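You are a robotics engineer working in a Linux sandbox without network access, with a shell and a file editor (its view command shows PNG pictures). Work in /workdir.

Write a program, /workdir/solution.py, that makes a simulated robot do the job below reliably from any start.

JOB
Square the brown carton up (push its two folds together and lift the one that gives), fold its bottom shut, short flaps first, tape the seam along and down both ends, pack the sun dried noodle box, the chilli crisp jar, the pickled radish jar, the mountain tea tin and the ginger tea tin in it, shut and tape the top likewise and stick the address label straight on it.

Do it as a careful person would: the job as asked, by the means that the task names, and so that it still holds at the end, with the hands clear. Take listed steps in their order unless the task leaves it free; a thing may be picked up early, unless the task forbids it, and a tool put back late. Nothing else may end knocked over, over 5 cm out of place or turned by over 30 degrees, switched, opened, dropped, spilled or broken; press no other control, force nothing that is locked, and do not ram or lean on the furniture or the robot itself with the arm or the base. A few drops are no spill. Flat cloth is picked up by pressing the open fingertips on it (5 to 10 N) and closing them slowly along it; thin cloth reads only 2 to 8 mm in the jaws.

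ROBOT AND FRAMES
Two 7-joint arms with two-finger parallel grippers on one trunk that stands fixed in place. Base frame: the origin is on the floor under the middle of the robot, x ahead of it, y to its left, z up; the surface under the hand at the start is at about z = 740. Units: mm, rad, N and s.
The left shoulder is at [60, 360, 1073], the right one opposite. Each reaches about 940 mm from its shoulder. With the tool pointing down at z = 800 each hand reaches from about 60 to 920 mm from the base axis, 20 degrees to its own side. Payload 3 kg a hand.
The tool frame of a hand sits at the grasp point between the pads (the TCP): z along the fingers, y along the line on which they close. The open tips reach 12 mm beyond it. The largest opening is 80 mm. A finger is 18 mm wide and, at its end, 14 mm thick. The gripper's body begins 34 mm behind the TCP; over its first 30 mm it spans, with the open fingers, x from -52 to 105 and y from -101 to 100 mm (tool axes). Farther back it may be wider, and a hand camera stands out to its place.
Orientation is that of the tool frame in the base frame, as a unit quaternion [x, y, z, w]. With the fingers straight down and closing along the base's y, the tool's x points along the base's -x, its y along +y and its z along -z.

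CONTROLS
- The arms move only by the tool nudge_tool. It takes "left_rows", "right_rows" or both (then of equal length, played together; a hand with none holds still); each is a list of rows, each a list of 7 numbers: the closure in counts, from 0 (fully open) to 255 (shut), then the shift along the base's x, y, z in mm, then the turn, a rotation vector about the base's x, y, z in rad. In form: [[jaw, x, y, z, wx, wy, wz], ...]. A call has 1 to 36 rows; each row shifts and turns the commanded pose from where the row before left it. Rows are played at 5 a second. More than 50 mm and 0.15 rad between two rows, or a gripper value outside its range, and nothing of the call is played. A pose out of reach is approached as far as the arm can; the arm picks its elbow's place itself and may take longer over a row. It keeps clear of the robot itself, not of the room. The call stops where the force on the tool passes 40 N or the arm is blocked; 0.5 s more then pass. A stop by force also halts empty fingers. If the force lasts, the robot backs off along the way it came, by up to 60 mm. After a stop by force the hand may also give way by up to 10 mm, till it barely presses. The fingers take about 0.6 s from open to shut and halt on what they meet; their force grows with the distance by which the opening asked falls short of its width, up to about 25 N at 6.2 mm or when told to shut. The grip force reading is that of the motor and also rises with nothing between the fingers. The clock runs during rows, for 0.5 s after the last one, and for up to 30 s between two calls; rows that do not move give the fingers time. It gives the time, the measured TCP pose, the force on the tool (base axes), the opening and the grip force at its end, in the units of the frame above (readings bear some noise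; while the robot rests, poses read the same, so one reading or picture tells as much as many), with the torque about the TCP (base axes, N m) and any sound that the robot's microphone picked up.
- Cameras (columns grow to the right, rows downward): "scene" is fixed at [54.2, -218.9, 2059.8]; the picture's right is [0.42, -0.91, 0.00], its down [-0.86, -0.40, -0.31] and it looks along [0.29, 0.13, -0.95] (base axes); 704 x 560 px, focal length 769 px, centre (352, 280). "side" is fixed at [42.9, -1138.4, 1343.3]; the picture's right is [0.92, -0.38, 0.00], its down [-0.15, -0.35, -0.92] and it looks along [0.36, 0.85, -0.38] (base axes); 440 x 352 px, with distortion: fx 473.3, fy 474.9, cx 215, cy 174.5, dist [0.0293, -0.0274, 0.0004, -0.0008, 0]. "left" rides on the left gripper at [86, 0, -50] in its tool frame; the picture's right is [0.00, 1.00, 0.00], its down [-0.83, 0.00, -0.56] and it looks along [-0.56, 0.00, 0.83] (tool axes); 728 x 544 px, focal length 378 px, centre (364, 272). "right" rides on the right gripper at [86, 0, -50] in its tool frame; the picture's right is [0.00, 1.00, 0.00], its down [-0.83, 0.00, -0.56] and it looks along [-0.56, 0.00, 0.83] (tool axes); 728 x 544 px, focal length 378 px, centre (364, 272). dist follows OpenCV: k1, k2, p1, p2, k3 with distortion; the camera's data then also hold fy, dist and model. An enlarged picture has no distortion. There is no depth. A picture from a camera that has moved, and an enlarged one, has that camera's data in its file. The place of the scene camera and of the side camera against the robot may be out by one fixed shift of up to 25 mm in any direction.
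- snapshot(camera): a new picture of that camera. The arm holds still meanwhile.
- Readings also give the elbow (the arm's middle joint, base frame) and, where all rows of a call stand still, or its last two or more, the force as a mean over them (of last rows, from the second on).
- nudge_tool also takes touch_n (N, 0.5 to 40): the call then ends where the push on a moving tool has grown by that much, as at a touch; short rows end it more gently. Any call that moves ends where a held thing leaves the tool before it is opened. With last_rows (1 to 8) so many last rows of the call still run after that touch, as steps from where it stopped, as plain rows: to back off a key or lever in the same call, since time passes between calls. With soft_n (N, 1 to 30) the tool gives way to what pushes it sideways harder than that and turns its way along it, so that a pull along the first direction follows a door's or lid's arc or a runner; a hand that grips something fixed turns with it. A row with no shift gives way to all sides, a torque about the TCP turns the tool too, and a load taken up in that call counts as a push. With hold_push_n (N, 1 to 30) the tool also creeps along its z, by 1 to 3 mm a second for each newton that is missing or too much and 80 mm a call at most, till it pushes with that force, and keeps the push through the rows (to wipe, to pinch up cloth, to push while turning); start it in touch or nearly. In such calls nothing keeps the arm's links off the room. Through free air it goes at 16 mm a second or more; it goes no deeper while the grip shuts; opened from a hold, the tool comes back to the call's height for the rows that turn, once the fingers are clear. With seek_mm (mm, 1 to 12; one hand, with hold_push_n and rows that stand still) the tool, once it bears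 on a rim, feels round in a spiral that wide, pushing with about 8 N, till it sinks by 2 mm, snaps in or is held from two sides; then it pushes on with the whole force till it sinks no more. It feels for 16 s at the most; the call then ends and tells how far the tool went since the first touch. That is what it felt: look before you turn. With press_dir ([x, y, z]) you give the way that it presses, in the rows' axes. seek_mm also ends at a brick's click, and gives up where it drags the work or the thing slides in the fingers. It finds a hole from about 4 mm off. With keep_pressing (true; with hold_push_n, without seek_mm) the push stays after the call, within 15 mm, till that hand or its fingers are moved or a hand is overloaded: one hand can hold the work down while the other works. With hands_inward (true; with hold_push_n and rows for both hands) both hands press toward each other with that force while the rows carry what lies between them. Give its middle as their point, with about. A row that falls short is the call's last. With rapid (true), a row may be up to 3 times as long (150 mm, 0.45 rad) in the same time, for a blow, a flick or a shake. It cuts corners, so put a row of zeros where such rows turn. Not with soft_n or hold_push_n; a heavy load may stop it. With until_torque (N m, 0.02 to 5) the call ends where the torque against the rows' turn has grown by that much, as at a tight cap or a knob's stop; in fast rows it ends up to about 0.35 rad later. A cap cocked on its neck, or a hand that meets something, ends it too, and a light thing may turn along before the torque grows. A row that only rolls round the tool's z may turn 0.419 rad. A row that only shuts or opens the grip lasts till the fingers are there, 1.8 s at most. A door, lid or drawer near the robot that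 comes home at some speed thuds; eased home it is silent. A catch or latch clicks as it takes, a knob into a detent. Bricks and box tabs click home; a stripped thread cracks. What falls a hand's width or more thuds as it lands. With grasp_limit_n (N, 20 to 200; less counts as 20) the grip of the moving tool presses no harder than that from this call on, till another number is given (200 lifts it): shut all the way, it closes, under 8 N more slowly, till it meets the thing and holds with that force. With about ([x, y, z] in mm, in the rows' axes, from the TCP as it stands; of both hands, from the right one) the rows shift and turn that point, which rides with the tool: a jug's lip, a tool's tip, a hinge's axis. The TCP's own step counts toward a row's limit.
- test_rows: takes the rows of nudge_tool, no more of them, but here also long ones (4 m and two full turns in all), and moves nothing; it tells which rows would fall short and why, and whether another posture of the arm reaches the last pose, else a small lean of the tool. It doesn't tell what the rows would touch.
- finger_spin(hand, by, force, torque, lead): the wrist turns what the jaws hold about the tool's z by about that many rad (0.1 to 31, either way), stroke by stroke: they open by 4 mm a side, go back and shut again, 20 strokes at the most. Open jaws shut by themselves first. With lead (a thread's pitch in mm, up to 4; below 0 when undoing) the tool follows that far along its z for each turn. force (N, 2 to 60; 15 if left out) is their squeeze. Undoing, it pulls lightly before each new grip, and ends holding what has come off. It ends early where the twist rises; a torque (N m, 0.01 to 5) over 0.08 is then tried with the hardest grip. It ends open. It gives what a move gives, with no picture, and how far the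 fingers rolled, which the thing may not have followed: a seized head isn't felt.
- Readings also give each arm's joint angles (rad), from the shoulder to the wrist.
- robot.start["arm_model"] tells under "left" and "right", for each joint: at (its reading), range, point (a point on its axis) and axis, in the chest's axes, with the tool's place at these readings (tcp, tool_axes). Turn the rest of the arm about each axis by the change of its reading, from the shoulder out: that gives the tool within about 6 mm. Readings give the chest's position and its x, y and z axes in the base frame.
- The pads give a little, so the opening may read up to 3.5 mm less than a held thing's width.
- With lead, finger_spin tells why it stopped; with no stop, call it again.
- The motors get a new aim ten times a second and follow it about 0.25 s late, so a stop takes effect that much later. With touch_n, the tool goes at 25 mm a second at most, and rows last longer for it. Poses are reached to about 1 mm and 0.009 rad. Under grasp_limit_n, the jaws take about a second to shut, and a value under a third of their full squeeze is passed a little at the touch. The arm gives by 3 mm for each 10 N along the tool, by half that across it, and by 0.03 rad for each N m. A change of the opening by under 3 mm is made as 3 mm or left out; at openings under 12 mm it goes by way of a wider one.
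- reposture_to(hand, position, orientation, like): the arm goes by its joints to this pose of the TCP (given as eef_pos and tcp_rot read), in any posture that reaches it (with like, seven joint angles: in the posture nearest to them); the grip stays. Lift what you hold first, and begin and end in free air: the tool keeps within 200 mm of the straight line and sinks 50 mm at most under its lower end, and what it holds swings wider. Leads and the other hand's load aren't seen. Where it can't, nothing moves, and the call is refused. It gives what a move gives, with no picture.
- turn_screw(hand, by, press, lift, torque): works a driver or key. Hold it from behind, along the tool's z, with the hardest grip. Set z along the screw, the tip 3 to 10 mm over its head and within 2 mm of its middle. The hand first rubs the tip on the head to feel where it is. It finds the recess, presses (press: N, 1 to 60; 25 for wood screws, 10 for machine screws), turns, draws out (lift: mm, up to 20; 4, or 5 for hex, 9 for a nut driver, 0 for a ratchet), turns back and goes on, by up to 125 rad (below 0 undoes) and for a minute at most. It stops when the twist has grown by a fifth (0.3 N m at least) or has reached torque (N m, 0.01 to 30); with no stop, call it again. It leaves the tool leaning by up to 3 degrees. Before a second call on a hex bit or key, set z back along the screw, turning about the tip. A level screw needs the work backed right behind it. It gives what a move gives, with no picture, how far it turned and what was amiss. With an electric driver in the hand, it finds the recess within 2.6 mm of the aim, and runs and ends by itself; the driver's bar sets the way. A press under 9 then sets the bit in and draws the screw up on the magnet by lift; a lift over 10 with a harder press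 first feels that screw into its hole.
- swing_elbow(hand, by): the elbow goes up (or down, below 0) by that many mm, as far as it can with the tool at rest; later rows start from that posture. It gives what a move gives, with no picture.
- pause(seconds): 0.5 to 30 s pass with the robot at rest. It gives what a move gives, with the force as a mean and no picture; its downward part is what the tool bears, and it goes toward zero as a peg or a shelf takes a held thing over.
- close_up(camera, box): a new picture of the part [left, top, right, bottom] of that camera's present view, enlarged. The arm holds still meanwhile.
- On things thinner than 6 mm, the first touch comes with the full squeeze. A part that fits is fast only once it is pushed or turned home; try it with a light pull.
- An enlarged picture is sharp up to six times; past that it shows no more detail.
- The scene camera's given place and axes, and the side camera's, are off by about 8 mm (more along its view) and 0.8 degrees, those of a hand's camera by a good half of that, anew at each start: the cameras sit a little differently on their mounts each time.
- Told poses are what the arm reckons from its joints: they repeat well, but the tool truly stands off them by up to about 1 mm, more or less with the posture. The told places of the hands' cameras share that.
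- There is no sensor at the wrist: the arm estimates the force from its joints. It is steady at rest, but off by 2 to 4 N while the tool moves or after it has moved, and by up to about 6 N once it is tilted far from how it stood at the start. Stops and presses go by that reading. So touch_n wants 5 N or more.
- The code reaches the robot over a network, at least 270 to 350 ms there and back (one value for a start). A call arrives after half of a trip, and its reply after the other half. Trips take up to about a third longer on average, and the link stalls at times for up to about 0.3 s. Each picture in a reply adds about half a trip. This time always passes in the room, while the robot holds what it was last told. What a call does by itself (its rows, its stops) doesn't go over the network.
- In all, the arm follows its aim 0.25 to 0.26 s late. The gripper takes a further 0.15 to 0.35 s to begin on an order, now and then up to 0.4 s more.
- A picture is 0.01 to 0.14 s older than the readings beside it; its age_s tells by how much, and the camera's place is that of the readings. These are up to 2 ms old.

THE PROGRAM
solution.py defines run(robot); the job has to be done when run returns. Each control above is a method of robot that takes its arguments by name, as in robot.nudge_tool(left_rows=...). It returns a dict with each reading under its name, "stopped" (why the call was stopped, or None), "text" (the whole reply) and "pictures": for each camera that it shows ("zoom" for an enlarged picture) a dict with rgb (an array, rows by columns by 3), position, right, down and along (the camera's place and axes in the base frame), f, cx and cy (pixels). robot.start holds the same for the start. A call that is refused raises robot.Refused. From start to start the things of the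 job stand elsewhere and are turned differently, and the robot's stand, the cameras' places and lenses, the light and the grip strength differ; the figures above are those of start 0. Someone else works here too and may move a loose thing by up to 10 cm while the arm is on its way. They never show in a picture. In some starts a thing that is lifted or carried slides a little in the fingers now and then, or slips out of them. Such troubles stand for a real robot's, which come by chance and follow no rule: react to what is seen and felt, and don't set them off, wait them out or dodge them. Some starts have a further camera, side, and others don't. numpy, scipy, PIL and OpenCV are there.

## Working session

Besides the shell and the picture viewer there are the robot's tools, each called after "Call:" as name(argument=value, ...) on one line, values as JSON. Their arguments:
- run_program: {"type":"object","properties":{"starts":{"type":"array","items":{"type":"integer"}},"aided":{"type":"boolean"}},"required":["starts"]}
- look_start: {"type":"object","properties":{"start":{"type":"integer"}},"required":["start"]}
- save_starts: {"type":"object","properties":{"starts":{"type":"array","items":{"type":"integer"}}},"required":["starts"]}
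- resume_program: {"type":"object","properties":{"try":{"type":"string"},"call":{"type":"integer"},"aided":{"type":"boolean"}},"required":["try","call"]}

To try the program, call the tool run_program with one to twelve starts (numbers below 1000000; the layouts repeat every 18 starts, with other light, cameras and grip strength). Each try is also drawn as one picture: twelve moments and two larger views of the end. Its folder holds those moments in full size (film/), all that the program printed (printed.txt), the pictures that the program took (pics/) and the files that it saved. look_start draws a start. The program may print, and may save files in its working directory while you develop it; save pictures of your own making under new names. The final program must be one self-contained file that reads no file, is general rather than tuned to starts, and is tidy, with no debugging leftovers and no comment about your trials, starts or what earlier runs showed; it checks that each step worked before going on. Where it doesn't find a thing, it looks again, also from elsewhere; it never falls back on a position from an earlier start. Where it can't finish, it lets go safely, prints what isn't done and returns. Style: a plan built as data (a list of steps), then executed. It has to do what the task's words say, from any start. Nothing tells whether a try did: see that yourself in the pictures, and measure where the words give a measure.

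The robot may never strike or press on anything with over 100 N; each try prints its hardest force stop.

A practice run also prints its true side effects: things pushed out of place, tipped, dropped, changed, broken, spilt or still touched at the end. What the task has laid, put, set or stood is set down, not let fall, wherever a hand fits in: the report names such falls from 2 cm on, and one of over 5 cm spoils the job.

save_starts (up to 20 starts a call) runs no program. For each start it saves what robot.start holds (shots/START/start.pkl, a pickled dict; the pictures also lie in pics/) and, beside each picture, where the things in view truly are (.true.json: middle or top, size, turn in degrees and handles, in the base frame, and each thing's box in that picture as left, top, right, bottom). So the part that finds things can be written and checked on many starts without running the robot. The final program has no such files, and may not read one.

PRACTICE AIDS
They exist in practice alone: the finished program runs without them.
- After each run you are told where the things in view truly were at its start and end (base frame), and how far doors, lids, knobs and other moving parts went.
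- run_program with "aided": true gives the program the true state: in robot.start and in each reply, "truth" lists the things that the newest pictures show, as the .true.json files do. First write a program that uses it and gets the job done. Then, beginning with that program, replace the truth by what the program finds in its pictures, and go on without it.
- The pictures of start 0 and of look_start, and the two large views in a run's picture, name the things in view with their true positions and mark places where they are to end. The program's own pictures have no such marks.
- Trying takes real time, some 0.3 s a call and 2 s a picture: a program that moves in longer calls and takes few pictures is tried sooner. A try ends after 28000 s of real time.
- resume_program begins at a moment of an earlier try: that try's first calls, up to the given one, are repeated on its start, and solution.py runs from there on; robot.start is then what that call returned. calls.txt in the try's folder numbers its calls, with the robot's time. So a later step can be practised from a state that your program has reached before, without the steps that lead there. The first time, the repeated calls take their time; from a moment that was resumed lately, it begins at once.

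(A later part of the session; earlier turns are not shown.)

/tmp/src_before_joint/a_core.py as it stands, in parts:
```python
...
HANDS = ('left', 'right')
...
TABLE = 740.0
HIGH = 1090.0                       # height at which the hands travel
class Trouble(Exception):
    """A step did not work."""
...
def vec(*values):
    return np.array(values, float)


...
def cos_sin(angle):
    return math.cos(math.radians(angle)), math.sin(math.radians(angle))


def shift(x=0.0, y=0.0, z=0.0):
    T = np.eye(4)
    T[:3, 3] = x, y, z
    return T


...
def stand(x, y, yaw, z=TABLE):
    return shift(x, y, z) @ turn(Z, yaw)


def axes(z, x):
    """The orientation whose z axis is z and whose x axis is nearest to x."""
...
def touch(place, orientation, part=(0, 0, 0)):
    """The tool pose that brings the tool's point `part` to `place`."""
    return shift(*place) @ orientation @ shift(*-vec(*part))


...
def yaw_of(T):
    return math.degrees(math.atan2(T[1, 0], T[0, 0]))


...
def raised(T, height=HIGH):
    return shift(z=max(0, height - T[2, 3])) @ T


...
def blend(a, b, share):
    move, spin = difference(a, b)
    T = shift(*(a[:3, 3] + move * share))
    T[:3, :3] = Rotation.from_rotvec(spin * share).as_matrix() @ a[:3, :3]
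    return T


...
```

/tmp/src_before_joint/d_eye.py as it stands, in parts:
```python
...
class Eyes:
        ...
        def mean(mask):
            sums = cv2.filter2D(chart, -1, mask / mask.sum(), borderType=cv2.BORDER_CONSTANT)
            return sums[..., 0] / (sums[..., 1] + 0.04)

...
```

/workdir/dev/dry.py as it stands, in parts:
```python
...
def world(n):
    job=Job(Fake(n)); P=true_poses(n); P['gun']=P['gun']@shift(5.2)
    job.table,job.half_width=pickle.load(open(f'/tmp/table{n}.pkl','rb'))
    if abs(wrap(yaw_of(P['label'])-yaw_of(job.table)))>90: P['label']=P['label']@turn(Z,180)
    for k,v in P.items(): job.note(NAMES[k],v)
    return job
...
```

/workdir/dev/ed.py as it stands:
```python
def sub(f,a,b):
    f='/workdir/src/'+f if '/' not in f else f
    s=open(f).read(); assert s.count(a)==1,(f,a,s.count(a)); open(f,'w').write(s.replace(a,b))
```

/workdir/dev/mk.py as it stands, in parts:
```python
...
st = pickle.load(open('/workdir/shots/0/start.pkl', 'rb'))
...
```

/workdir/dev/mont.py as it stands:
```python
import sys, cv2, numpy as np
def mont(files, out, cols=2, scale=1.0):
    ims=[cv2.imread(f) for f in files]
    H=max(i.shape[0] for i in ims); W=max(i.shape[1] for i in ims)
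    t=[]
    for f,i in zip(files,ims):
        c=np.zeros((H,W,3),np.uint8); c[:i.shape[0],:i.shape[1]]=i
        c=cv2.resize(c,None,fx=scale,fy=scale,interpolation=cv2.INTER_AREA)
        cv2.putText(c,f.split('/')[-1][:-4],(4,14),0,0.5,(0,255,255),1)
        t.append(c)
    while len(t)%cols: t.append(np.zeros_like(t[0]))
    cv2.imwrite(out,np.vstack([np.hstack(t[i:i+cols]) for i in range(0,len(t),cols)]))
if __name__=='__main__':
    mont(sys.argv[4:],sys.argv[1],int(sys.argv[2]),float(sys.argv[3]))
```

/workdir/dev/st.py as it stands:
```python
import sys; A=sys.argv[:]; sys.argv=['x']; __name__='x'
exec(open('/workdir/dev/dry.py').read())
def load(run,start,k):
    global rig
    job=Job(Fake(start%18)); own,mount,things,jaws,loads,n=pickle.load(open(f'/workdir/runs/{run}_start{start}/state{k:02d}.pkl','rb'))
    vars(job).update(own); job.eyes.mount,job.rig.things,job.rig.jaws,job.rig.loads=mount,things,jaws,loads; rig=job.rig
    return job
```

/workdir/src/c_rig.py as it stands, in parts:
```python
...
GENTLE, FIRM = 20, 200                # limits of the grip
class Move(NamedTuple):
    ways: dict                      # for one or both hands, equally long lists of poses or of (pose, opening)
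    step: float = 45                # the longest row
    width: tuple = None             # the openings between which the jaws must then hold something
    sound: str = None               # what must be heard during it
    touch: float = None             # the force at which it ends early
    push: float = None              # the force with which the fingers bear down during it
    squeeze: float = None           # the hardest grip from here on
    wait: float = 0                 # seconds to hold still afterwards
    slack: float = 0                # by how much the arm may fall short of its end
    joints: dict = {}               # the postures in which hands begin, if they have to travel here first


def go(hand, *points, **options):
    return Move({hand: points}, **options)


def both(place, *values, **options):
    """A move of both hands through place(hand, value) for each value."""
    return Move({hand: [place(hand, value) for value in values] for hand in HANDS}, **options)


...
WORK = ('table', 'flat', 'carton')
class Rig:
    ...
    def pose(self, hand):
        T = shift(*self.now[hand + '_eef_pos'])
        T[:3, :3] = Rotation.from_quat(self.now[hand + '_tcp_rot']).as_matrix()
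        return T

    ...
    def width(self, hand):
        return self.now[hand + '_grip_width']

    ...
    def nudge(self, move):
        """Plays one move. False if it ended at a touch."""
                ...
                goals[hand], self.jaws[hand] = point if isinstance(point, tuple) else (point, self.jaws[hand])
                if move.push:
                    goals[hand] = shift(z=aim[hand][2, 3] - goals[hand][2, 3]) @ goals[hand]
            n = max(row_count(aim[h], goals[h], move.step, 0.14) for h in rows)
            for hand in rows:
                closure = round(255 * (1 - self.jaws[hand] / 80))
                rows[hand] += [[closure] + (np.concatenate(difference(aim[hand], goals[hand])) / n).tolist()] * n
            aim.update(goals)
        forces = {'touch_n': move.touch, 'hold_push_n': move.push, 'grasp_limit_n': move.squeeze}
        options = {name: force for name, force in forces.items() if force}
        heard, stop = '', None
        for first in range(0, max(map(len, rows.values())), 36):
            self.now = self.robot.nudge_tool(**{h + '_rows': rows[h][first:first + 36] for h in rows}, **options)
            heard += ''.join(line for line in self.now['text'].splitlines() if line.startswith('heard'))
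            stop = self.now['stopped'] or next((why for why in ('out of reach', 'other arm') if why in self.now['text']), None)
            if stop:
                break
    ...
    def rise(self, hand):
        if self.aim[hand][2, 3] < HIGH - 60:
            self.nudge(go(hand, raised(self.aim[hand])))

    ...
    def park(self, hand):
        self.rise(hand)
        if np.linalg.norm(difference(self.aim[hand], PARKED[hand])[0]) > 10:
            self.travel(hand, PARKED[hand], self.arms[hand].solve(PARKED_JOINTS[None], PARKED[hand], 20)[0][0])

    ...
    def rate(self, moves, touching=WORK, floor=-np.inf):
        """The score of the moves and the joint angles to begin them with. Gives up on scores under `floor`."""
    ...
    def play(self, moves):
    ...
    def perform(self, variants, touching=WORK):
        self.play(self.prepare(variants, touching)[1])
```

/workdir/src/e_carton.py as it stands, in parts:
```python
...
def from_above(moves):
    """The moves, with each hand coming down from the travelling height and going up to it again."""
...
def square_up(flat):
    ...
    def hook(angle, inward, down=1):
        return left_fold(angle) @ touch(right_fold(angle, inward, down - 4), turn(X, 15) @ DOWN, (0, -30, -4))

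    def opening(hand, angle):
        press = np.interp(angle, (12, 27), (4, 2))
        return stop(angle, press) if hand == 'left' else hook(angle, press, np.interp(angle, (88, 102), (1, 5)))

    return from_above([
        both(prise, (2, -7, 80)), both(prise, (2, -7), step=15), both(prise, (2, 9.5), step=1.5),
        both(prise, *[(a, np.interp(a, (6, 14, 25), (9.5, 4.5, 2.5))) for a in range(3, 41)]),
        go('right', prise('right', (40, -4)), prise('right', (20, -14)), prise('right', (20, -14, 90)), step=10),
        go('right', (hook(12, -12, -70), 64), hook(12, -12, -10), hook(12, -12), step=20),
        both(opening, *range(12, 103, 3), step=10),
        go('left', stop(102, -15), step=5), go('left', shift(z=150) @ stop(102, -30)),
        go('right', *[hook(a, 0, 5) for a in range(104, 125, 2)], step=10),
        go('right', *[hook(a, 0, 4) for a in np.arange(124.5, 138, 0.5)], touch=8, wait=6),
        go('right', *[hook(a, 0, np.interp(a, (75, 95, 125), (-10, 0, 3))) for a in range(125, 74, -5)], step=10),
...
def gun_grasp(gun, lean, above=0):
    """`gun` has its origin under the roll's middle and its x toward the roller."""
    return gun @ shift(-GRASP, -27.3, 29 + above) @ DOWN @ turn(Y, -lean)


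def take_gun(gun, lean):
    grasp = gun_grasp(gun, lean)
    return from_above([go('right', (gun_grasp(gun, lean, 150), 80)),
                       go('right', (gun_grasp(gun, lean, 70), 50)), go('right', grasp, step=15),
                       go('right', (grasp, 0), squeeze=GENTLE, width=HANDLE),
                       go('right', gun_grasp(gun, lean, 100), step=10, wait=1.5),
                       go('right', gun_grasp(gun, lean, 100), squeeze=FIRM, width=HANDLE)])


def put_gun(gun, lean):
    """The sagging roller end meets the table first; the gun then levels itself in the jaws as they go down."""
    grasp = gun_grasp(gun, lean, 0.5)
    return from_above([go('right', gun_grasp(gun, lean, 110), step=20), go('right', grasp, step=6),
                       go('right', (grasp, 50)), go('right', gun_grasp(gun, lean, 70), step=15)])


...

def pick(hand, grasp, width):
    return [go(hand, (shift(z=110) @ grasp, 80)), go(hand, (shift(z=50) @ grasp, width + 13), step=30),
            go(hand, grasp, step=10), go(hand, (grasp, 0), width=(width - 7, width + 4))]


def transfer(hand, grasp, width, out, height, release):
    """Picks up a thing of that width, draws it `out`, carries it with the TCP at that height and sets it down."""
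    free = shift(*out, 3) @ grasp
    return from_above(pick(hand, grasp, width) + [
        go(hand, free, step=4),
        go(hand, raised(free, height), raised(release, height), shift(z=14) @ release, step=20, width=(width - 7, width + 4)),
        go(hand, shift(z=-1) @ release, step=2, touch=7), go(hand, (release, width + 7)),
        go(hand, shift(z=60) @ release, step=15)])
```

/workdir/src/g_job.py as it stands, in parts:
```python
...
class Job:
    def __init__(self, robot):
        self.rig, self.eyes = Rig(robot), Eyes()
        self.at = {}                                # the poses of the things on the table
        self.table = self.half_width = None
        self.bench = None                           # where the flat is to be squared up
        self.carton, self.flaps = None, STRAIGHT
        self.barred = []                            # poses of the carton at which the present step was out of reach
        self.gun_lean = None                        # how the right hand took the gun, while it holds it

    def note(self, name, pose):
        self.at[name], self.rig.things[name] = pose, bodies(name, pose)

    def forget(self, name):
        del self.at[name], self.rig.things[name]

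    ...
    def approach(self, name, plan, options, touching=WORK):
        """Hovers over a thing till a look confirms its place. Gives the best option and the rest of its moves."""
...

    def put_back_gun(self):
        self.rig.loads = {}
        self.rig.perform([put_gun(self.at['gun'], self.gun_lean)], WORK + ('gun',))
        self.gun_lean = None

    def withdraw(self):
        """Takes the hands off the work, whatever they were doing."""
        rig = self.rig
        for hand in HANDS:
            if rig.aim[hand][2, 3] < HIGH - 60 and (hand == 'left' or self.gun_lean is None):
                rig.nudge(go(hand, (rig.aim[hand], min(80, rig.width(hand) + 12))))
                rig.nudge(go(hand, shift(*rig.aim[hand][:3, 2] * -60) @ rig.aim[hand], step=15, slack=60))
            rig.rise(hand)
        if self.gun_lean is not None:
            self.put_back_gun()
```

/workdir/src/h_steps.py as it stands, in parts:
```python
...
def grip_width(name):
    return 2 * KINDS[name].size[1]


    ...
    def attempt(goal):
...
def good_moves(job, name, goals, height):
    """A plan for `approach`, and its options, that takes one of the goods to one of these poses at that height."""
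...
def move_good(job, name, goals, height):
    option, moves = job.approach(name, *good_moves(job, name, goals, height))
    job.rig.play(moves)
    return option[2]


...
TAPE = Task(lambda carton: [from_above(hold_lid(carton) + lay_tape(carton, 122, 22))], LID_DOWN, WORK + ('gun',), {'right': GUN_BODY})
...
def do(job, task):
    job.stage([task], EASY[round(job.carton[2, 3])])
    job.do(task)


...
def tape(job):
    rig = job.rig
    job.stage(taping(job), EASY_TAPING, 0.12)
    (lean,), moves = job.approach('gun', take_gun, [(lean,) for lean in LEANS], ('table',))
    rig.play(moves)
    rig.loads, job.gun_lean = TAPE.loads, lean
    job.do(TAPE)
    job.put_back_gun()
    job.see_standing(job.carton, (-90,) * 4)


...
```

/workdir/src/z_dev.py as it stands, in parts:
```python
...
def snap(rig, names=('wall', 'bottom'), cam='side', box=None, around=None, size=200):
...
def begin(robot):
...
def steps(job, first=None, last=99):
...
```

View /workdir/pics/m.png

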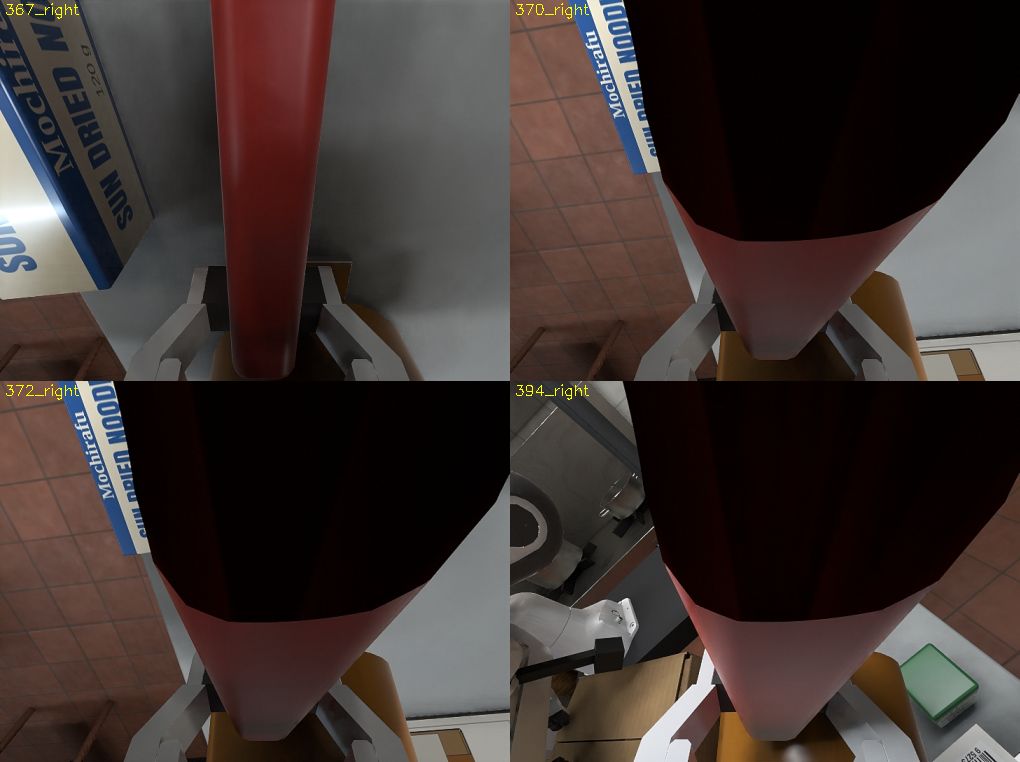

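```bash
cd /workdir && python3 - <<'EOF'
exec(open('/workdir/dev/ed.py').read())
# guard
sub('c_rig.py', '''    push: float = None ''', '''    guard: float = None             # the force at which it has met something and fails
    push: float = None ''')
sub('c_rig.py', "{'touch_n': move.touch, ", "{'touch_n': move.touch or move.guard, ")
sub('e_carton.py', '''go('right', (gun_grasp(gun, lean, 70), 50)), go('right', grasp, step=15),''', '''go('right', (gun_grasp(gun, lean, 55), 50)), go('right', grasp, step=15, guard=12),''')
sub('e_carton.py', '''both(prise, (2, -7, 80)), both(prise, (2, -7), step=15),''', '''both(prise, (2, -7, 80)), both(prise, (2, -7, 20)), both(prise, (2, -7), step=5, guard=15),''')
sub('e_carton.py', '''def pick(hand, grasp, width):
    return [go(hand, (shift(z=110) @ grasp, 80)), go(hand, (shift(z=50) @ grasp, width + 13), step=30),
            go(hand, grasp, step=10), go(hand, (grasp, 0), width=(width - 7, width + 4))]


def transfer(hand, grasp, width, out, height, release):
    """Picks up a thing of that width, draws it `out`, carries it with the TCP at that height and sets it down."""
    free = shift(*out, 3) @ grasp
    return from_above(pick(hand, grasp, width) + [
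        go(hand, free, step=4),
        go(hand, raised(free, height), raised(release, height), shift(z=14) @ release, step=20, width=(width - 7, width + 4)),
        go(hand, shift(z=-1) @ release, step=2, touch=7), go(hand, (release, width + 7)),
        go(hand, shift(z=60) @ release, step=15)])
''', '''def pick(hand, grasp, width):
    return [go(hand, (shift(z=110) @ grasp, 80)), go(hand, (shift(z=55) @ grasp, width + 13), step=30),
            go(hand, grasp, step=10, guard=10), go(hand, (grasp, 0), squeeze=GENTLE, width=(width - 7, width + 4))]


def set_down(hand, release, width, height):
    return [go(hand, raised(release, height), step=20, width=(width - 7, width + 4)),
            go(hand, shift(z=8) @ release, step=5, guard=14), go(hand, shift(z=-1) @ release, step=2, touch=7),
            go(hand, (release, width + 6)), go(hand, shift(z=60) @ release, step=15, squeeze=FIRM),
            go(hand, (shift(z=130) @ release, 80))]


def transfer(hand, grasp, width, out, height, release):
    """Picks up a thing of that width, draws it `out`, carries it with the TCP at that height and sets it down."""
    free = shift(*out, 3) @ grasp
    return from_above(pick(hand, grasp, width) + [go(hand, free, step=4), go(hand, raised(free, height), step=20)]
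                      + set_down(hand, release, width, height))


# ---------------------------------------------------------------- moves on the label. Its frame has x along it, toward
# the feeder; the fingers pinch the near end and point along the label, sloping down by `pitch`

def label_pinch(along, height, pitch, camera):
    c, s = cos_sin(pitch)
    return touch((along, 0, height), axes(vec(c, 0, -s), camera * Y), (0, 0, 12))


def peel_label(label, hand, camera):
    def pinch(back=0, up=0):
        return label @ label_pinch(-32 - back, 73 + up, 37, camera)

    return from_above([go(hand, (pinch(60, 90), 80)), go(hand, (pinch(45), 36), step=20), go(hand, pinch(), step=5, guard=10),
                       go(hand, (pinch(), 0)), go(hand, pinch(-36, 66), step=3), go(hand, pinch(-20, 130), step=10)])
''')
EOF
cat > /tmp/t.py <<'EOF'
def run(robot):
    job = begin(robot); rig = job.rig; spy = rig.robot
    steps(job, 0, 0); spy.loud = True
    L = job.at['label']; print('label', L[:2, 3], yaw_of(L))
    for name in job.goods: job.forget(name) if np.linalg.norm(job.at[name][:2,3]-L[:2,3])>2000 else None
    print([round(rig.rate(peel_label(L, h, c), WORK + ('label',))[0], 2) for h in HANDS for c in (1, -1)])
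    try: option, moves = job.approach('label', peel_label, [(h, c) for h in HANDS for c in (1, -1)])
    except Trouble as e: print(e); return
    print(option); I = np.linalg.inv(job.at['label']); hand = option[0]
    def look():
        T = snap(rig, ('label',), 'side' if 'side' in CAMS else 'scene', around=rig.pose(hand)[:3, 3], size=120); job.snap(hand)
    for k, m in enumerate(moves[:3]): rig.nudge(m); look() if k else None
    a, b = rig.aim[hand], moves[3].ways[hand][0]
    for s in (0.3, 0.6, 1): rig.nudge(go(hand, blend(a, b, s), step=3)); look()
    rig.nudge(moves[4]._replace(wait=1)); look()
EOF
python3 dev/mk.py - 0 /tmp/t.py; python3 - <<'EOF'
exec(open('/workdir/dev/st.py').read())
for n in range(18):
    job=world(n); L=job.at['label']
    a=[round(job.rig.rate(peel_label(L, h, c), WORK + ('label',))[0], 2) for h in HANDS for c in (1, -1)]
    for g in job.goods: job.forget(g)
    print(n, np.array(a).round(2).tolist(), np.array([job.rig.rate(peel_label(L, h, c), WORK + ('label',))[0] for h in HANDS for c in (1, -1)]).round(2).tolist())
EOF
```

```text
0 [-0.9, -0.9, -0.9, -0.9] [0.55, 0.55, 0.56, 0.55]
1 [-0.54, -0.54, -0.54, -0.54] [0.53, 0.52, 0.59, 0.6]
2 [-0.44, -0.44, -0.44, -0.44] [0.57, 0.57, 0.6, 0.6]
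3 [-0.72, -0.72, -0.72, -0.72] [0.5, 0.5, 0.59, 0.6]
4 [-0.91, -0.91, -0.91, -0.91] [0.45, 0.45, 0.6, 0.6]
5 [-0.95, -0.95, -0.95, -0.95] [0.26, 0.26, 0.59, 0.59]
6 [-0.66, -0.66, -0.66, -0.66] [0.39, 0.39, 0.6, 0.6]
7 [-0.77, -0.77, -0.77, -0.77] [0.36, 0.36, 0.59, 0.59]
8 [-0.71, -0.71, -0.71, -0.71] [0.37, 0.37, 0.6, 0.6]
9 [-0.66, -0.66, -0.66, -0.66] [0.48, 0.47, 0.59, 0.59]
10 [-0.62, -0.62, -0.62, -0.62] [0.4, 0.4, 0.59, 0.59]
11 [-0.64, -0.64, -0.64, -0.64] [0.44, 0.44, 0.59, 0.59]
12 [-0.11, -0.11, -0.11, -0.11] [0.43, 0.43, 0.52, 0.6]
13 [-0.42, -0.42, -0.42, -0.42] [0.5, 0.5, 0.59, 0.6]
14 [-0.39, -0.39, -0.39, -0.39] [0.41, 0.41, 0.59, 0.6]
15 [-0.56, -0.56, -0.56, -0.56] [0.61, 0.6, 0.05, 0.02]
16 [-0.66, -0.66, -0.66, -0.66] [0.61, 0.61, 0.21, 0.08]
17 [-0.59, -0.59, -0.59, -0.59] [0.6, 0.6, 0.45, 0.48]
```

```bash
cd /workdir && python3 - <<'EOF'
s=open('/tmp/t.py').read()
s=s.replace("steps(job, 0, 0); spy.loud = True","job.note('mountain tin', move_good(job, 'mountain tin', [stand(630, -30, a) for a in (0, 90, 180, -90)], TABLE + 83)); spy.loud = True")
open('/tmp/t.py','w').write(s)
EOF
python3 dev/mk.py 098:45:10 0 /tmp/t.py
```

```text
098_start45 call 309 t 638.0 ['side', 'scene']
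```

Call:
resume_program(try="098_start45", call=309, aided=true)

```text
start 45: the program ran to its end; ended at 676 s after 20 calls; force stops 0; side effects: none; picture: runs/101_start45/film.png
truly, at the start (base frame, mm): brown carton middle [490.0, -132.0, 742.0], turned -86.0 degrees; sun dried noodle box middle [683.0, -73.0, 760.0], turned -94.0 degrees; brown carton inside top [448.0, -135.0, 813.0], turned -86.0 degrees; chilli crisp jar middle [424.0, 100.0, 772.0], turned 54.0 degrees; pickled radish jar middle [342.0, 143.0, 772.0], turned -86.0 degrees; mountain tea tin middle [522.0, 133.0, 774.0], turned 115.0 degrees; ginger tea tin middle [531.0, 22.0, 774.0], turned -75.0 degrees; address label middle [625.0, 107.0, 815.0], turned -87.0 degrees; label feeder middle [658.0, 109.0, 777.0], turned -87.0 degrees; brown carton back top flap middle [582.0, -267.0, 751.0], turned to 0.0 degrees (shut 90.0, open 0.0); brown carton back wall middle [499.0, -272.0, 751.0], turned to 178.0 degrees (shut 90.0, open 0.0); brown carton front top flap middle [574.0, -127.0, 742.0], turned to 0.0 degrees (shut 90.0, open 0.0); brown carton left top flap middle [568.0, -97.0, 748.0], turned to 0.0 degrees (shut 90.0, open 0.0); brown carton back bottom flap middle [415.0, -277.0, 751.0], turned to 0.0 degrees (shut 90.0, open 0.0); brown carton left wall middle [488.0, -102.0, 748.0], turned to 2.0 degrees (shut 90.0, open 0.0); brown carton right bottom flap middle [421.0, -307.0, 744.0], turned to -0.0 degrees (shut 90.0, open 0.0)
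truly, at the end (base frame, mm): brown carton middle [365.0, -103.0, 859.0], turned -119.0 degrees; sun dried noodle box middle [424.0, -507.0, 760.0], turned -180.0 degrees; chilli crisp jar middle [424.0, 100.0, 772.0], turned 54.0 degrees; pickled radish jar middle [342.0, 143.0, 772.0], turned -86.0 degrees; mountain tea tin middle [630.0, -29.0, 774.0], turned -180.0 degrees; ginger tea tin middle [353.0, 65.0, 774.0], turned -90.0 degrees; address label middle [625.0, 107.0, 815.0], turned -87.0 degrees; brown carton left bottom flap middle [458.0, -82.0, 905.0], turned to 87.4 degrees (shut 90.0, open 0.0); brown carton back bottom flap middle [464.0, -163.0, 930.0], turned to 49.5 degrees (shut 90.0, open 0.0); brown carton left wall middle [476.0, -51.0, 859.0], turned to 88.4 degrees (shut 90.0, open 0.0); brown carton front bottom flap middle [385.0, -114.0, 934.0], turned to 40.4 degrees (shut 90.0, open 0.0); brown carton back wall middle [488.0, -176.0, 859.0], turned to 91.6 degrees (shut 90.0, open 0.0); brown carton right bottom flap middle [395.0, -198.0, 905.0], turned to 87.9 degrees (shut 90.0, open 0.0); label feeder middle [658.0, 109.0, 777.0], turned -87.0 degrees; brown carton left top flap middle [476.0, -51.0, 779.0], turned to 0.0 degrees (shut 90.0, open 0.0); carton leaflet middle [824.0, -200.0, 873.0], turned -90.0 degrees
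truly, parts that move: brown carton back top flap turns from 90 (shut) to 0 (open) degrees: 0 at the start, 0 to 0.7 on the way, 0.7 at the end; brown carton back wall turns from 90 (shut) to 0 (open) degrees: 178 at the start, 91.6 to 178 on the way, 91.6 at the end; brown carton front top flap turns from 90 (shut) to 0 (open) degrees: 0 at the start, 0 to 0.5 on the way, 0.5 at the end; brown carton left top flap turns from 90 (shut) to 0 (open) degrees: 0 at the start, 0 to 0 on the way, 0 at the end; brown carton back bottom flap turns from 90 (shut) to 0 (open) degrees: 0 at the start, 0 to 49.5 on the way, 49.5 at the end; brown carton left wall turns from 90 (shut) to 0 (open) degrees: 2 at the start, 2 to 88.4 on the way, 88.4 at the end; brown carton right bottom flap turns from 90 (shut) to 0 (open) degrees: -0 at the start, -0 to 87.9 on the way, 87.9 at the end; brown carton front bottom flap turns from 90 (shut) to 0 (open) degrees: 40.4 at the start, 40.4 to 40.4 on the way, 40.4 at the end
label [623.5 107.1] 3.761077229276435
[np.float64(-0.65), np.float64(-0.65), np.float64(-0.65), np.float64(-0.65)]
    score 0.00 #None
the arms cannot reach their work
```

```bash
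cd /workdir; python3 dev/mont.py pics/m.png 3 0.62 $(ls runs/101_start45/pics/*zoom.png | tail -6) $(ls runs/101_start45/pics/*left.png runs/101_start45/pics/*right.png | sort | tail -6 | sed -n '1p;2p;6p')
```

```text
ls: cannot access 'runs/101_start45/pics/*zoom.png': No such file or directory
```

View /workdir/pics/m.png

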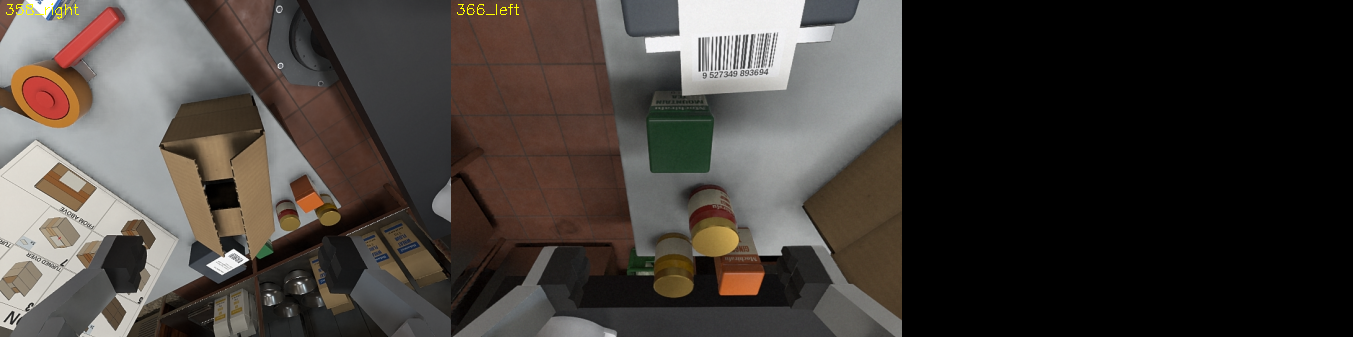

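```bash
cd /workdir && python3 - <<'EOF'
s=open('/tmp/t.py').read()
s=s.replace("; spy.loud = True","; job.note('chilli jar', move_good(job, 'chilli jar', [stand(640, -110, a) for a in range(0, 360, 30)], TABLE + 200)); spy.loud = True")
open('/tmp/t.py','w').write(s)
EOF
python3 dev/mk.py 098:45:10 0 /tmp/t.py; python3 - <<'EOF'
exec(open('/workdir/dev/st.py').read())
job=load('098',45,10); job.note('mountain tin',stand(630,-30,0)); job.note('chilli jar',stand(640,-110,0))
print([round(float(job.rig.rate(peel_label(job.at['label'], h, c), WORK + ('label',))[0]), 2) for h in HANDS for c in (1, -1)])
EOF
```

```text
098_start45 call 309 t 638.0 ['side', 'scene']
[0.49, 0.49, -0.08, -0.12]
```

Call:
resume_program(try="098_start45", call=309, aided=true)

```text
start 45: the program crashed; ended at 696 s after 32 calls; force stops 0; side effects: none; picture: runs/102_start45/film.png
truly, at the start (base frame, mm): brown carton middle [490.0, -132.0, 742.0], turned -86.0 degrees; sun dried noodle box middle [683.0, -73.0, 760.0], turned -94.0 degrees; brown carton inside top [448.0, -135.0, 813.0], turned -86.0 degrees; chilli crisp jar middle [424.0, 100.0, 772.0], turned 54.0 degrees; pickled radish jar middle [342.0, 143.0, 772.0], turned -86.0 degrees; mountain tea tin middle [522.0, 133.0, 774.0], turned 115.0 degrees; ginger tea tin middle [531.0, 22.0, 774.0], turned -75.0 degrees; address label middle [625.0, 107.0, 815.0], turned -87.0 degrees; label feeder middle [658.0, 109.0, 777.0], turned -87.0 degrees; brown carton back top flap middle [582.0, -267.0, 751.0], turned to 0.0 degrees (shut 90.0, open 0.0); brown carton back wall middle [499.0, -272.0, 751.0], turned to 178.0 degrees (shut 90.0, open 0.0); brown carton front top flap middle [574.0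, -127.0, 742.0], turned to 0.0 degrees (shut 90.0, open 0.0); brown carton left top flap middle [568.0, -97.0, 748.0], turned to 0.0 degrees (shut 90.0, open 0.0); brown carton back bottom flap middle [415.0, -277.0, 751.0], turned to 0.0 degrees (shut 90.0, open 0.0); brown carton left wall middle [488.0, -102.0, 748.0], turned to 2.0 degrees (shut 90.0, open 0.0); brown carton right bottom flap middle [421.0, -307.0, 744.0], turned to -0.0 degrees (shut 90.0, open 0.0)
truly, at the end (base frame, mm): brown carton middle [365.0, -103.0, 859.0], turned -119.0 degrees; sun dried noodle box middle [424.0, -507.0, 760.0], turned -180.0 degrees; brown carton inside top [427.0, -138.0, 901.0], turned -119.0 degrees; chilli crisp jar middle [424.0, 100.0, 772.0], turned 52.0 degrees; pickled radish jar middle [342.0, 143.0, 772.0], turned -86.0 degrees; mountain tea tin middle [630.0, -29.0, 774.0], turned -180.0 degrees; ginger tea tin middle [353.0, 65.0, 774.0], turned -90.0 degrees; address label middle [625.0, 107.0, 815.0], turned -87.0 degrees; brown carton left wall middle [476.0, -51.0, 859.0], turned to 88.4 degrees (shut 90.0, open 0.0); brown carton left bottom flap middle [458.0, -82.0, 905.0], turned to 87.4 degrees (shut 90.0, open 0.0); brown carton left top flap middle [476.0, -51.0, 779.0], turned to 0.0 degrees (shut 90.0, open 0.0); brown carton front bottom flap middle [385.0, -114.0, 934.0], turned to 40.4 degrees (shut 90.0, open 0.0); brown carton front top flap middle [365.0, -103.0, 775.0], turned to 0.5 degrees (shut 90.0, open 0.0); label feeder middle [658.0, 109.0, 777.0], turned -87.0 degrees; brown carton back bottom flap middle [464.0, -163.0, 930.0], turned to 49.5 degrees (shut 90.0, open 0.0); brown carton back wall middle [488.0, -176.0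, 859.0], turned to 91.6 degrees (shut 90.0, open 0.0)
truly, parts that move: brown carton back top flap turns from 90 (shut) to 0 (open) degrees: 0 at the start, 0 to 0.7 on the way, 0.7 at the end; brown carton back wall turns from 90 (shut) to 0 (open) degrees: 178 at the start, 91.6 to 178 on the way, 91.6 at the end; brown carton front top flap turns from 90 (shut) to 0 (open) degrees: 0 at the start, 0 to 0.5 on the way, 0.5 at the end; brown carton left top flap turns from 90 (shut) to 0 (open) degrees: 0 at the start, 0 to 0 on the way, 0 at the end; brown carton back bottom flap turns from 90 (shut) to 0 (open) degrees: 0 at the start, 0 to 49.5 on the way, 49.5 at the end; brown carton left wall turns from 90 (shut) to 0 (open) degrees: 2 at the start, 2 to 88.4 on the way, 88.4 at the end; brown carton right bottom flap turns from 90 (shut) to 0 (open) degrees: -0 at the start, -0 to 87.9 on the way, 87.9 at the end; brown carton front bottom flap turns from 90 (shut) to 0 (open) degrees: 40.4 at the start, 40.4 to 40.4 on the way, 40.4 at the end
341 l [422 100 876] F[-2  2  0] w31 stopped in row 4 (left hand): the held thing left the tool; the commanded pose is now the measured one
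Traceback (most recent call last):
  File "solution.py", line 1800, in run
    job.note('mountain tin', move_good(job, 'mountain tin', [stand(630, -30, a) for a in (0, 90, 180, -90)], TABLE + 83)); job.note('chilli jar', move_good(job, 'chilli jar', [stand(640, -110, a) for a in range(0, 360, 30)], TABLE + 200)); spy.loud = True
                                                                                                                                                  ~~~~~~~~~^^^^^^^^^^^^^^^^^^^^^^^^^^^^^^^^^^^^^^^^^^^^^^^^^^^^^^^^^^^^^^^^^^^^^^^^^^^^^^^^^^
  File "solution.py", line 1468, in move_good
    job.rig.play(moves)
    ~~~~~~~~~~~~^^^^^^^
  File "solution.py", line 499, in play
    self.nudge(move)
    ~~~~~~~~~~^^^^^^
  File "solution.py", line 361, in nudge
    raise Trouble(stop)
<run_path>.Trouble: stopped in row 4 (left hand): the held thing left the tool; the commanded pose is now the measured one
```

```bash
cd /workdir; python3 dev/mont.py pics/m.png 3 0.62 $(ls runs/102_start45/pics/*zoom.png | tail -6) $(ls runs/102_start45/pics/*left.png runs/102_start45/pics/*right.png | sort | tail -6 | sed -n '1p;2p;6p')
```

```text
ls: cannot access 'runs/102_start45/pics/*zoom.png': No such file or directory
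```

View /workdir/pics/m.png

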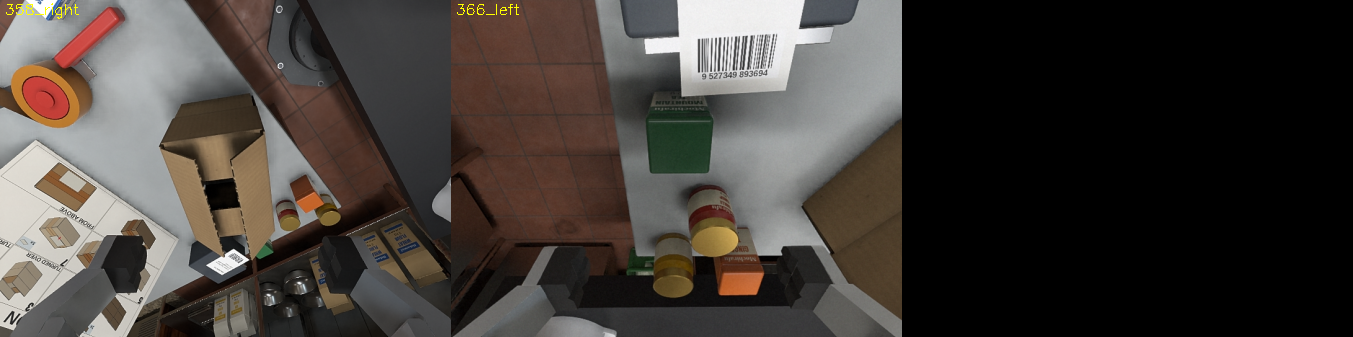

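```bash
cd /workdir && python3 - <<'EOF'
s=open('/tmp/t.py').read()
s=s.replace("job.note('chilli jar', move_good(job, 'chilli jar', [stand(640, -110, a) for a in range(0, 360, 30)], TABLE + 200)); spy.loud = True","spy.loud = True; attempt(job, 'jar', lambda job: job.note('chilli jar', move_good(job, 'chilli jar', [stand(640, -110, a) for a in range(0, 360, 30)], TABLE + 200)))")
open('/tmp/t.py','w').write(s)
exec(open('/workdir/dev/ed.py').read())
sub('g_job.py', '''        for hand in HANDS:
            if rig.aim[hand][2, 3] < HIGH - 60 and (hand == 'left' or self.gun_lean is None):
                rig.nudge(go(hand, (rig.aim[hand], min(80, rig.width(hand) + 12))))
                rig.nudge(go(hand, shift(*rig.aim[hand][:3, 2] * -60) @ rig.aim[hand], step=15, slack=60))
            rig.rise(hand)
        if self.gun_lean is not None:
            self.put_back_gun()
''', '''        loaded = [hand for hand in HANDS if hand == self.carrier and rig.width(hand) > 15]
        for hand in HANDS:
            here = rig.aim[hand]
            if hand not in loaded and rig.jaws[hand] == 0 and rig.width(hand) > 1:
                rig.nudge(go(hand, (here, rig.width(hand) + 10), squeeze=FIRM))
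                rig.nudge(go(hand, here @ shift(z=-40), step=10, slack=40))
        for hand in HANDS[::-1] * 2:
            try:
                rig.park(hand)
            except Trouble:
                continue
        self.carrier, rig.loads = None, {}
        if loaded:
            rig.perform([self.way_back], tuple(rig.things))
''')
sub('g_job.py', '''    def put_back_gun(self):
        self.rig.loads = {}
        self.rig.perform([put_gun(self.at['gun'], self.gun_lean)], WORK + ('gun',))
        self.gun_lean = None

''', '')
sub('g_job.py', '''        self.gun_lean = None                        # how the right hand took the gun, while it holds it
''', '''        self.carrier = self.way_back = None         # the hand that holds a thing, and the moves that would put it back
''')
sub('h_steps.py', '''    rig.loads, job.gun_lean = TAPE.loads, lean
    job.do(TAPE)
    job.put_back_gun()
''', '''    rig.loads, job.carrier, job.way_back = TAPE.loads, 'right', put_gun(job.at['gun'], lean)
    if rig.robot.snapshot(camera='right')['pictures']['right']['rgb'][:200, 300:520].mean() > 45:
        raise Trouble('the handle of the gun does not lie on the camera')
    job.do(TAPE)
    rig.loads = {}
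    rig.perform([job.way_back], TAPE.touching)
    job.carrier = None
''')
sub('h_steps.py', '''    option, moves = job.approach(name, *good_moves(job, name, goals, height))
    job.rig.play(moves)
    return option[2]
''', '''    rig = job.rig
    (hand, way, goal), moves = job.approach(name, *good_moves(job, name, goals, height))
    rig.play(moves[:3])
    job.carrier, job.way_back = hand, from_above(set_down(hand, rig.aim[hand], grip_width(name), height + 60))
    try:
        rig.play(moves[3:])
    except Trouble:
        if rig.width(hand) < grip_width(name) - 7:
            job.note(name, stand(*rig.aim[hand][:2, 3], yaw_of(job.at[name])))
        raise
    job.carrier = None
    return goal
''')
EOF
python3 dev/mk.py 098:45:10 0 /tmp/t.py
```

```text
098_start45 call 309 t 638.0 ['side', 'scene']
```

Call:
resume_program(try="098_start45", call=309, aided=true)

```text
start 45: the program ran to its end; ended at 751 s after 65 calls; force stops 0; side effects: gp label is still touched; picture: runs/103_start45/film.png
truly, at the start (base frame, mm): brown carton middle [490.0, -132.0, 742.0], turned -86.0 degrees; sun dried noodle box middle [683.0, -73.0, 760.0], turned -94.0 degrees; brown carton inside top [448.0, -135.0, 813.0], turned -86.0 degrees; chilli crisp jar middle [424.0, 100.0, 772.0], turned 54.0 degrees; pickled radish jar middle [342.0, 143.0, 772.0], turned -86.0 degrees; mountain tea tin middle [522.0, 133.0, 774.0], turned 115.0 degrees; ginger tea tin middle [531.0, 22.0, 774.0], turned -75.0 degrees; address label middle [625.0, 107.0, 815.0], turned -87.0 degrees; label feeder middle [658.0, 109.0, 777.0], turned -87.0 degrees; brown carton back top flap middle [582.0, -267.0, 751.0], turned to 0.0 degrees (shut 90.0, open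 0.0); brown carton back wall middle [499.0, -272.0, 751.0], turned to 178.0 degrees (shut 90.0, open 0.0); brown carton front top flap middle [574.0, -127.0, 742.0], turned to 0.0 degrees (shut 90.0, open 0.0); brown carton left top flap middle [568.0, -97.0, 748.0], turned to 0.0 degrees (shut 90.0, open 0.0); brown carton back bottom flap middle [415.0, -277.0, 751.0], turned to 0.0 degrees (shut 90.0, open 0.0); brown carton left wall middle [488.0, -102.0, 748.0], turned to 2.0 degrees (shut 90.0, open 0.0); brown carton right bottom flap middle [421.0, -307.0, 744.0], turned to -0.0 degrees (shut 90.0, open 0.0)
truly, at the end (base frame, mm): brown carton middle [365.0, -103.0, 859.0], turned -119.0 degrees; sun dried noodle box middle [424.0, -507.0, 760.0], turned -180.0 degrees; brown carton inside top [427.0, -138.0, 901.0], turned -119.0 degrees; chilli crisp jar middle [640.0, -109.0, 772.0], turned 54.0 degrees; pickled radish jar middle [342.0, 143.0, 772.0], turned -86.0 degrees; mountain tea tin middle [630.0, -29.0, 774.0], turned -180.0 degrees; ginger tea tin middle [353.0, 65.0, 774.0], turned -90.0 degrees; address label middle [635.0, 109.0, 918.0], turned -87.0 degrees; label feeder middle [658.0, 109.0, 777.0], turned -87.0 degrees; brown carton left wall middle [476.0, -51.0, 859.0], turned to 88.4 degrees (shut 90.0, open 0.0); brown carton left bottom flap middle [458.0, -82.0, 905.0], turned to 87.4 degrees (shut 90.0, open 0.0); brown carton left top flap middle [476.0, -51.0, 779.0], turned to 0.0 degrees (shut 90.0, open 0.0); brown carton back bottom flap middle [464.0, -163.0, 930.0], turned to 49.5 degrees (shut 90.0, open 0.0); brown carton front bottom flap middle [385.0, -114.0, 934.0], turned to 40.4 degrees (shut 90.0, open 0.0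); brown carton back wall middle [488.0, -176.0, 859.0], turned to 91.6 degrees (shut 90.0, open 0.0); brown carton back top flap middle [488.0, -176.0, 775.0], turned to 0.7 degrees (shut 90.0, open 0.0)
truly, parts that move: brown carton back top flap turns from 90 (shut) to 0 (open) degrees: 0 at the start, 0 to 0.7 on the way, 0.7 at the end; brown carton back wall turns from 90 (shut) to 0 (open) degrees: 178 at the start, 91.6 to 178 on the way, 91.6 at the end; brown carton front top flap turns from 90 (shut) to 0 (open) degrees: 0 at the start, 0 to 0.5 on the way, 0.5 at the end; brown carton left top flap turns from 90 (shut) to 0 (open) degrees: 0 at the start, 0 to 0 on the way, 0 at the end; brown carton back bottom flap turns from 90 (shut) to 0 (open) degrees: 0 at the start, 0 to 49.5 on the way, 49.5 at the end; brown carton left wall turns from 90 (shut) to 0 (open) degrees: 2 at the start, 2 to 88.4 on the way, 88.4 at the end; brown carton right bottom flap turns from 90 (shut) to 0 (open) degrees: -0 at the start, -0 to 87.9 on the way, 87.9 at the end; brown carton front bottom flap turns from 90 (shut) to 0 (open) degrees: 40.4 at the start, 40.4 to 40.4 on the way, 40.4 at the end
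330 l [ 564   -8 1101] F[-1  2  0] w80 [ 0.3  0.2  0.4  1.7 -0.2  1.2 -0.1]
331 l [ 501   37 1106] F[ 1  1 -1] w80 [ 0.4 -0.   0.2  2.  -0.1  1.2  0.7]
332 l [ 436   89 1095] F[-1  0 -2] w80 [ 0.6 -0.3  0.   2.3 -0.   1.1  1.5]
333 l [ 423   98 1090] F[-2  0 -1] w80 [ 0.6 -0.3 -0.   2.4 -0.   1.1  1.7]
334 l [ 422   99 1089] F[-3  0 -1] w80
335 l [422 100 908] F[-1  2  0] w80
337 l [422 100 853] F[ 2  0 -1] w63
338 l [423 100 797] F[-2  1  1] w63
339 l [423 100 798] F[-2  1  0] w49
340 l [422 101 800] F[-2  0 -3] w49
341 l [423 100 998] F[ 0  2 -3] w49
342 l [ 640 -109  998] F[-1  2 -3] w49
343 l [ 641 -110  820] F[-1  2  1] w49
344 l [ 640 -110  806] F[-1  2 -1] w49
345 l [ 640 -110  798] F[-1  0  2] w49
346 l [ 641 -110  799] F[-1  0  0] w56
347 l [ 640 -110  859] F[ 1  0 -2] w56
348 l [ 640 -109  928] F[-1  0 -2] w80
349 l [ 641 -109 1090] F[ 2  0 -2] w80
label [623.5 107.1] 3.761077229276435
[np.float64(0.49), np.float64(0.49), np.float64(-0.08), np.float64(-0.12)]
350 l [ 651   47 1138] F[ 0 -3 -2] w80 [ 0.6  0.2 -0.   1.8 -0.8  0.9  0.9]
351 l [ 522  100 1090] F[ 0 -1 -1] w80 [ 0.6 -0.3 -0.   2.5 -1.4  0.5  0.2]
352 l [ 522  100 1090] F[ 0 -1  0] w80
353 l [521 101 911] F[ 1 -2  0] w80
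('left', 1)
355 l [538 102 821] F[-1  0  3] w36
356 l [583 104 820] F[-1 -2  1] w36
357 SNAP address label [625.0, 107.0, 815.0] y-87.0 t0; label feeder [658.0, 109.0, 777.0] y-87.0 t0
359 l [582 104 830] F[-6  3 19] w2
360 SNAP address label [627.0, 107.0, 823.0] y-86.0 t0; label feeder [658.0, 109.0, 777.0] y-87.0 t0
362 l [592 105 840] F[-2 -2 -2] w0
363 SNAP address label [636.0, 108.0, 829.0] y-87.0 t11; label feeder [658.0, 109.0, 777.0] y-87.0 t0
365 l [603 105 860] F[-1 -2 -3] w0
366 SNAP address label [644.0, 109.0, 839.0] y-87.0 t28; label feeder [658.0, 109.0, 777.0] y-87.0 t0
368 l [618 107 887] F[ 1 -1 -2] w0
369 SNAP address label [651.0, 109.0, 855.0] y-87.0 t45; label feeder [658.0, 109.0, 777.0] y-87.0 t0
371 l [602 106 950] F[ 0 -1 -1] w0
373 SNAP address label [635.0, 109.0, 918.0] y-87.0 t46; label feeder [658.0, 109.0, 777.0] y-87.0 t0
```

```bash
cd /workdir; python3 - <<'EOF'
import cv2, numpy as np, glob
z=sorted(glob.glob('/workdir/runs/103_start45/pics/*zoom.png')); l=sorted(glob.glob('/workdir/runs/103_start45/pics/*left.png'))
ims=[cv2.resize(cv2.imread(f),(440,350)) for f in z[-6:]+[l[-6],l[-5],l[-1]]]
cv2.imwrite('/workdir/pics/m.png',np.vstack([np.hstack(ims[i:i+3]) for i in (0,3,6)]))
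EOF
```

```text
(no output)
```

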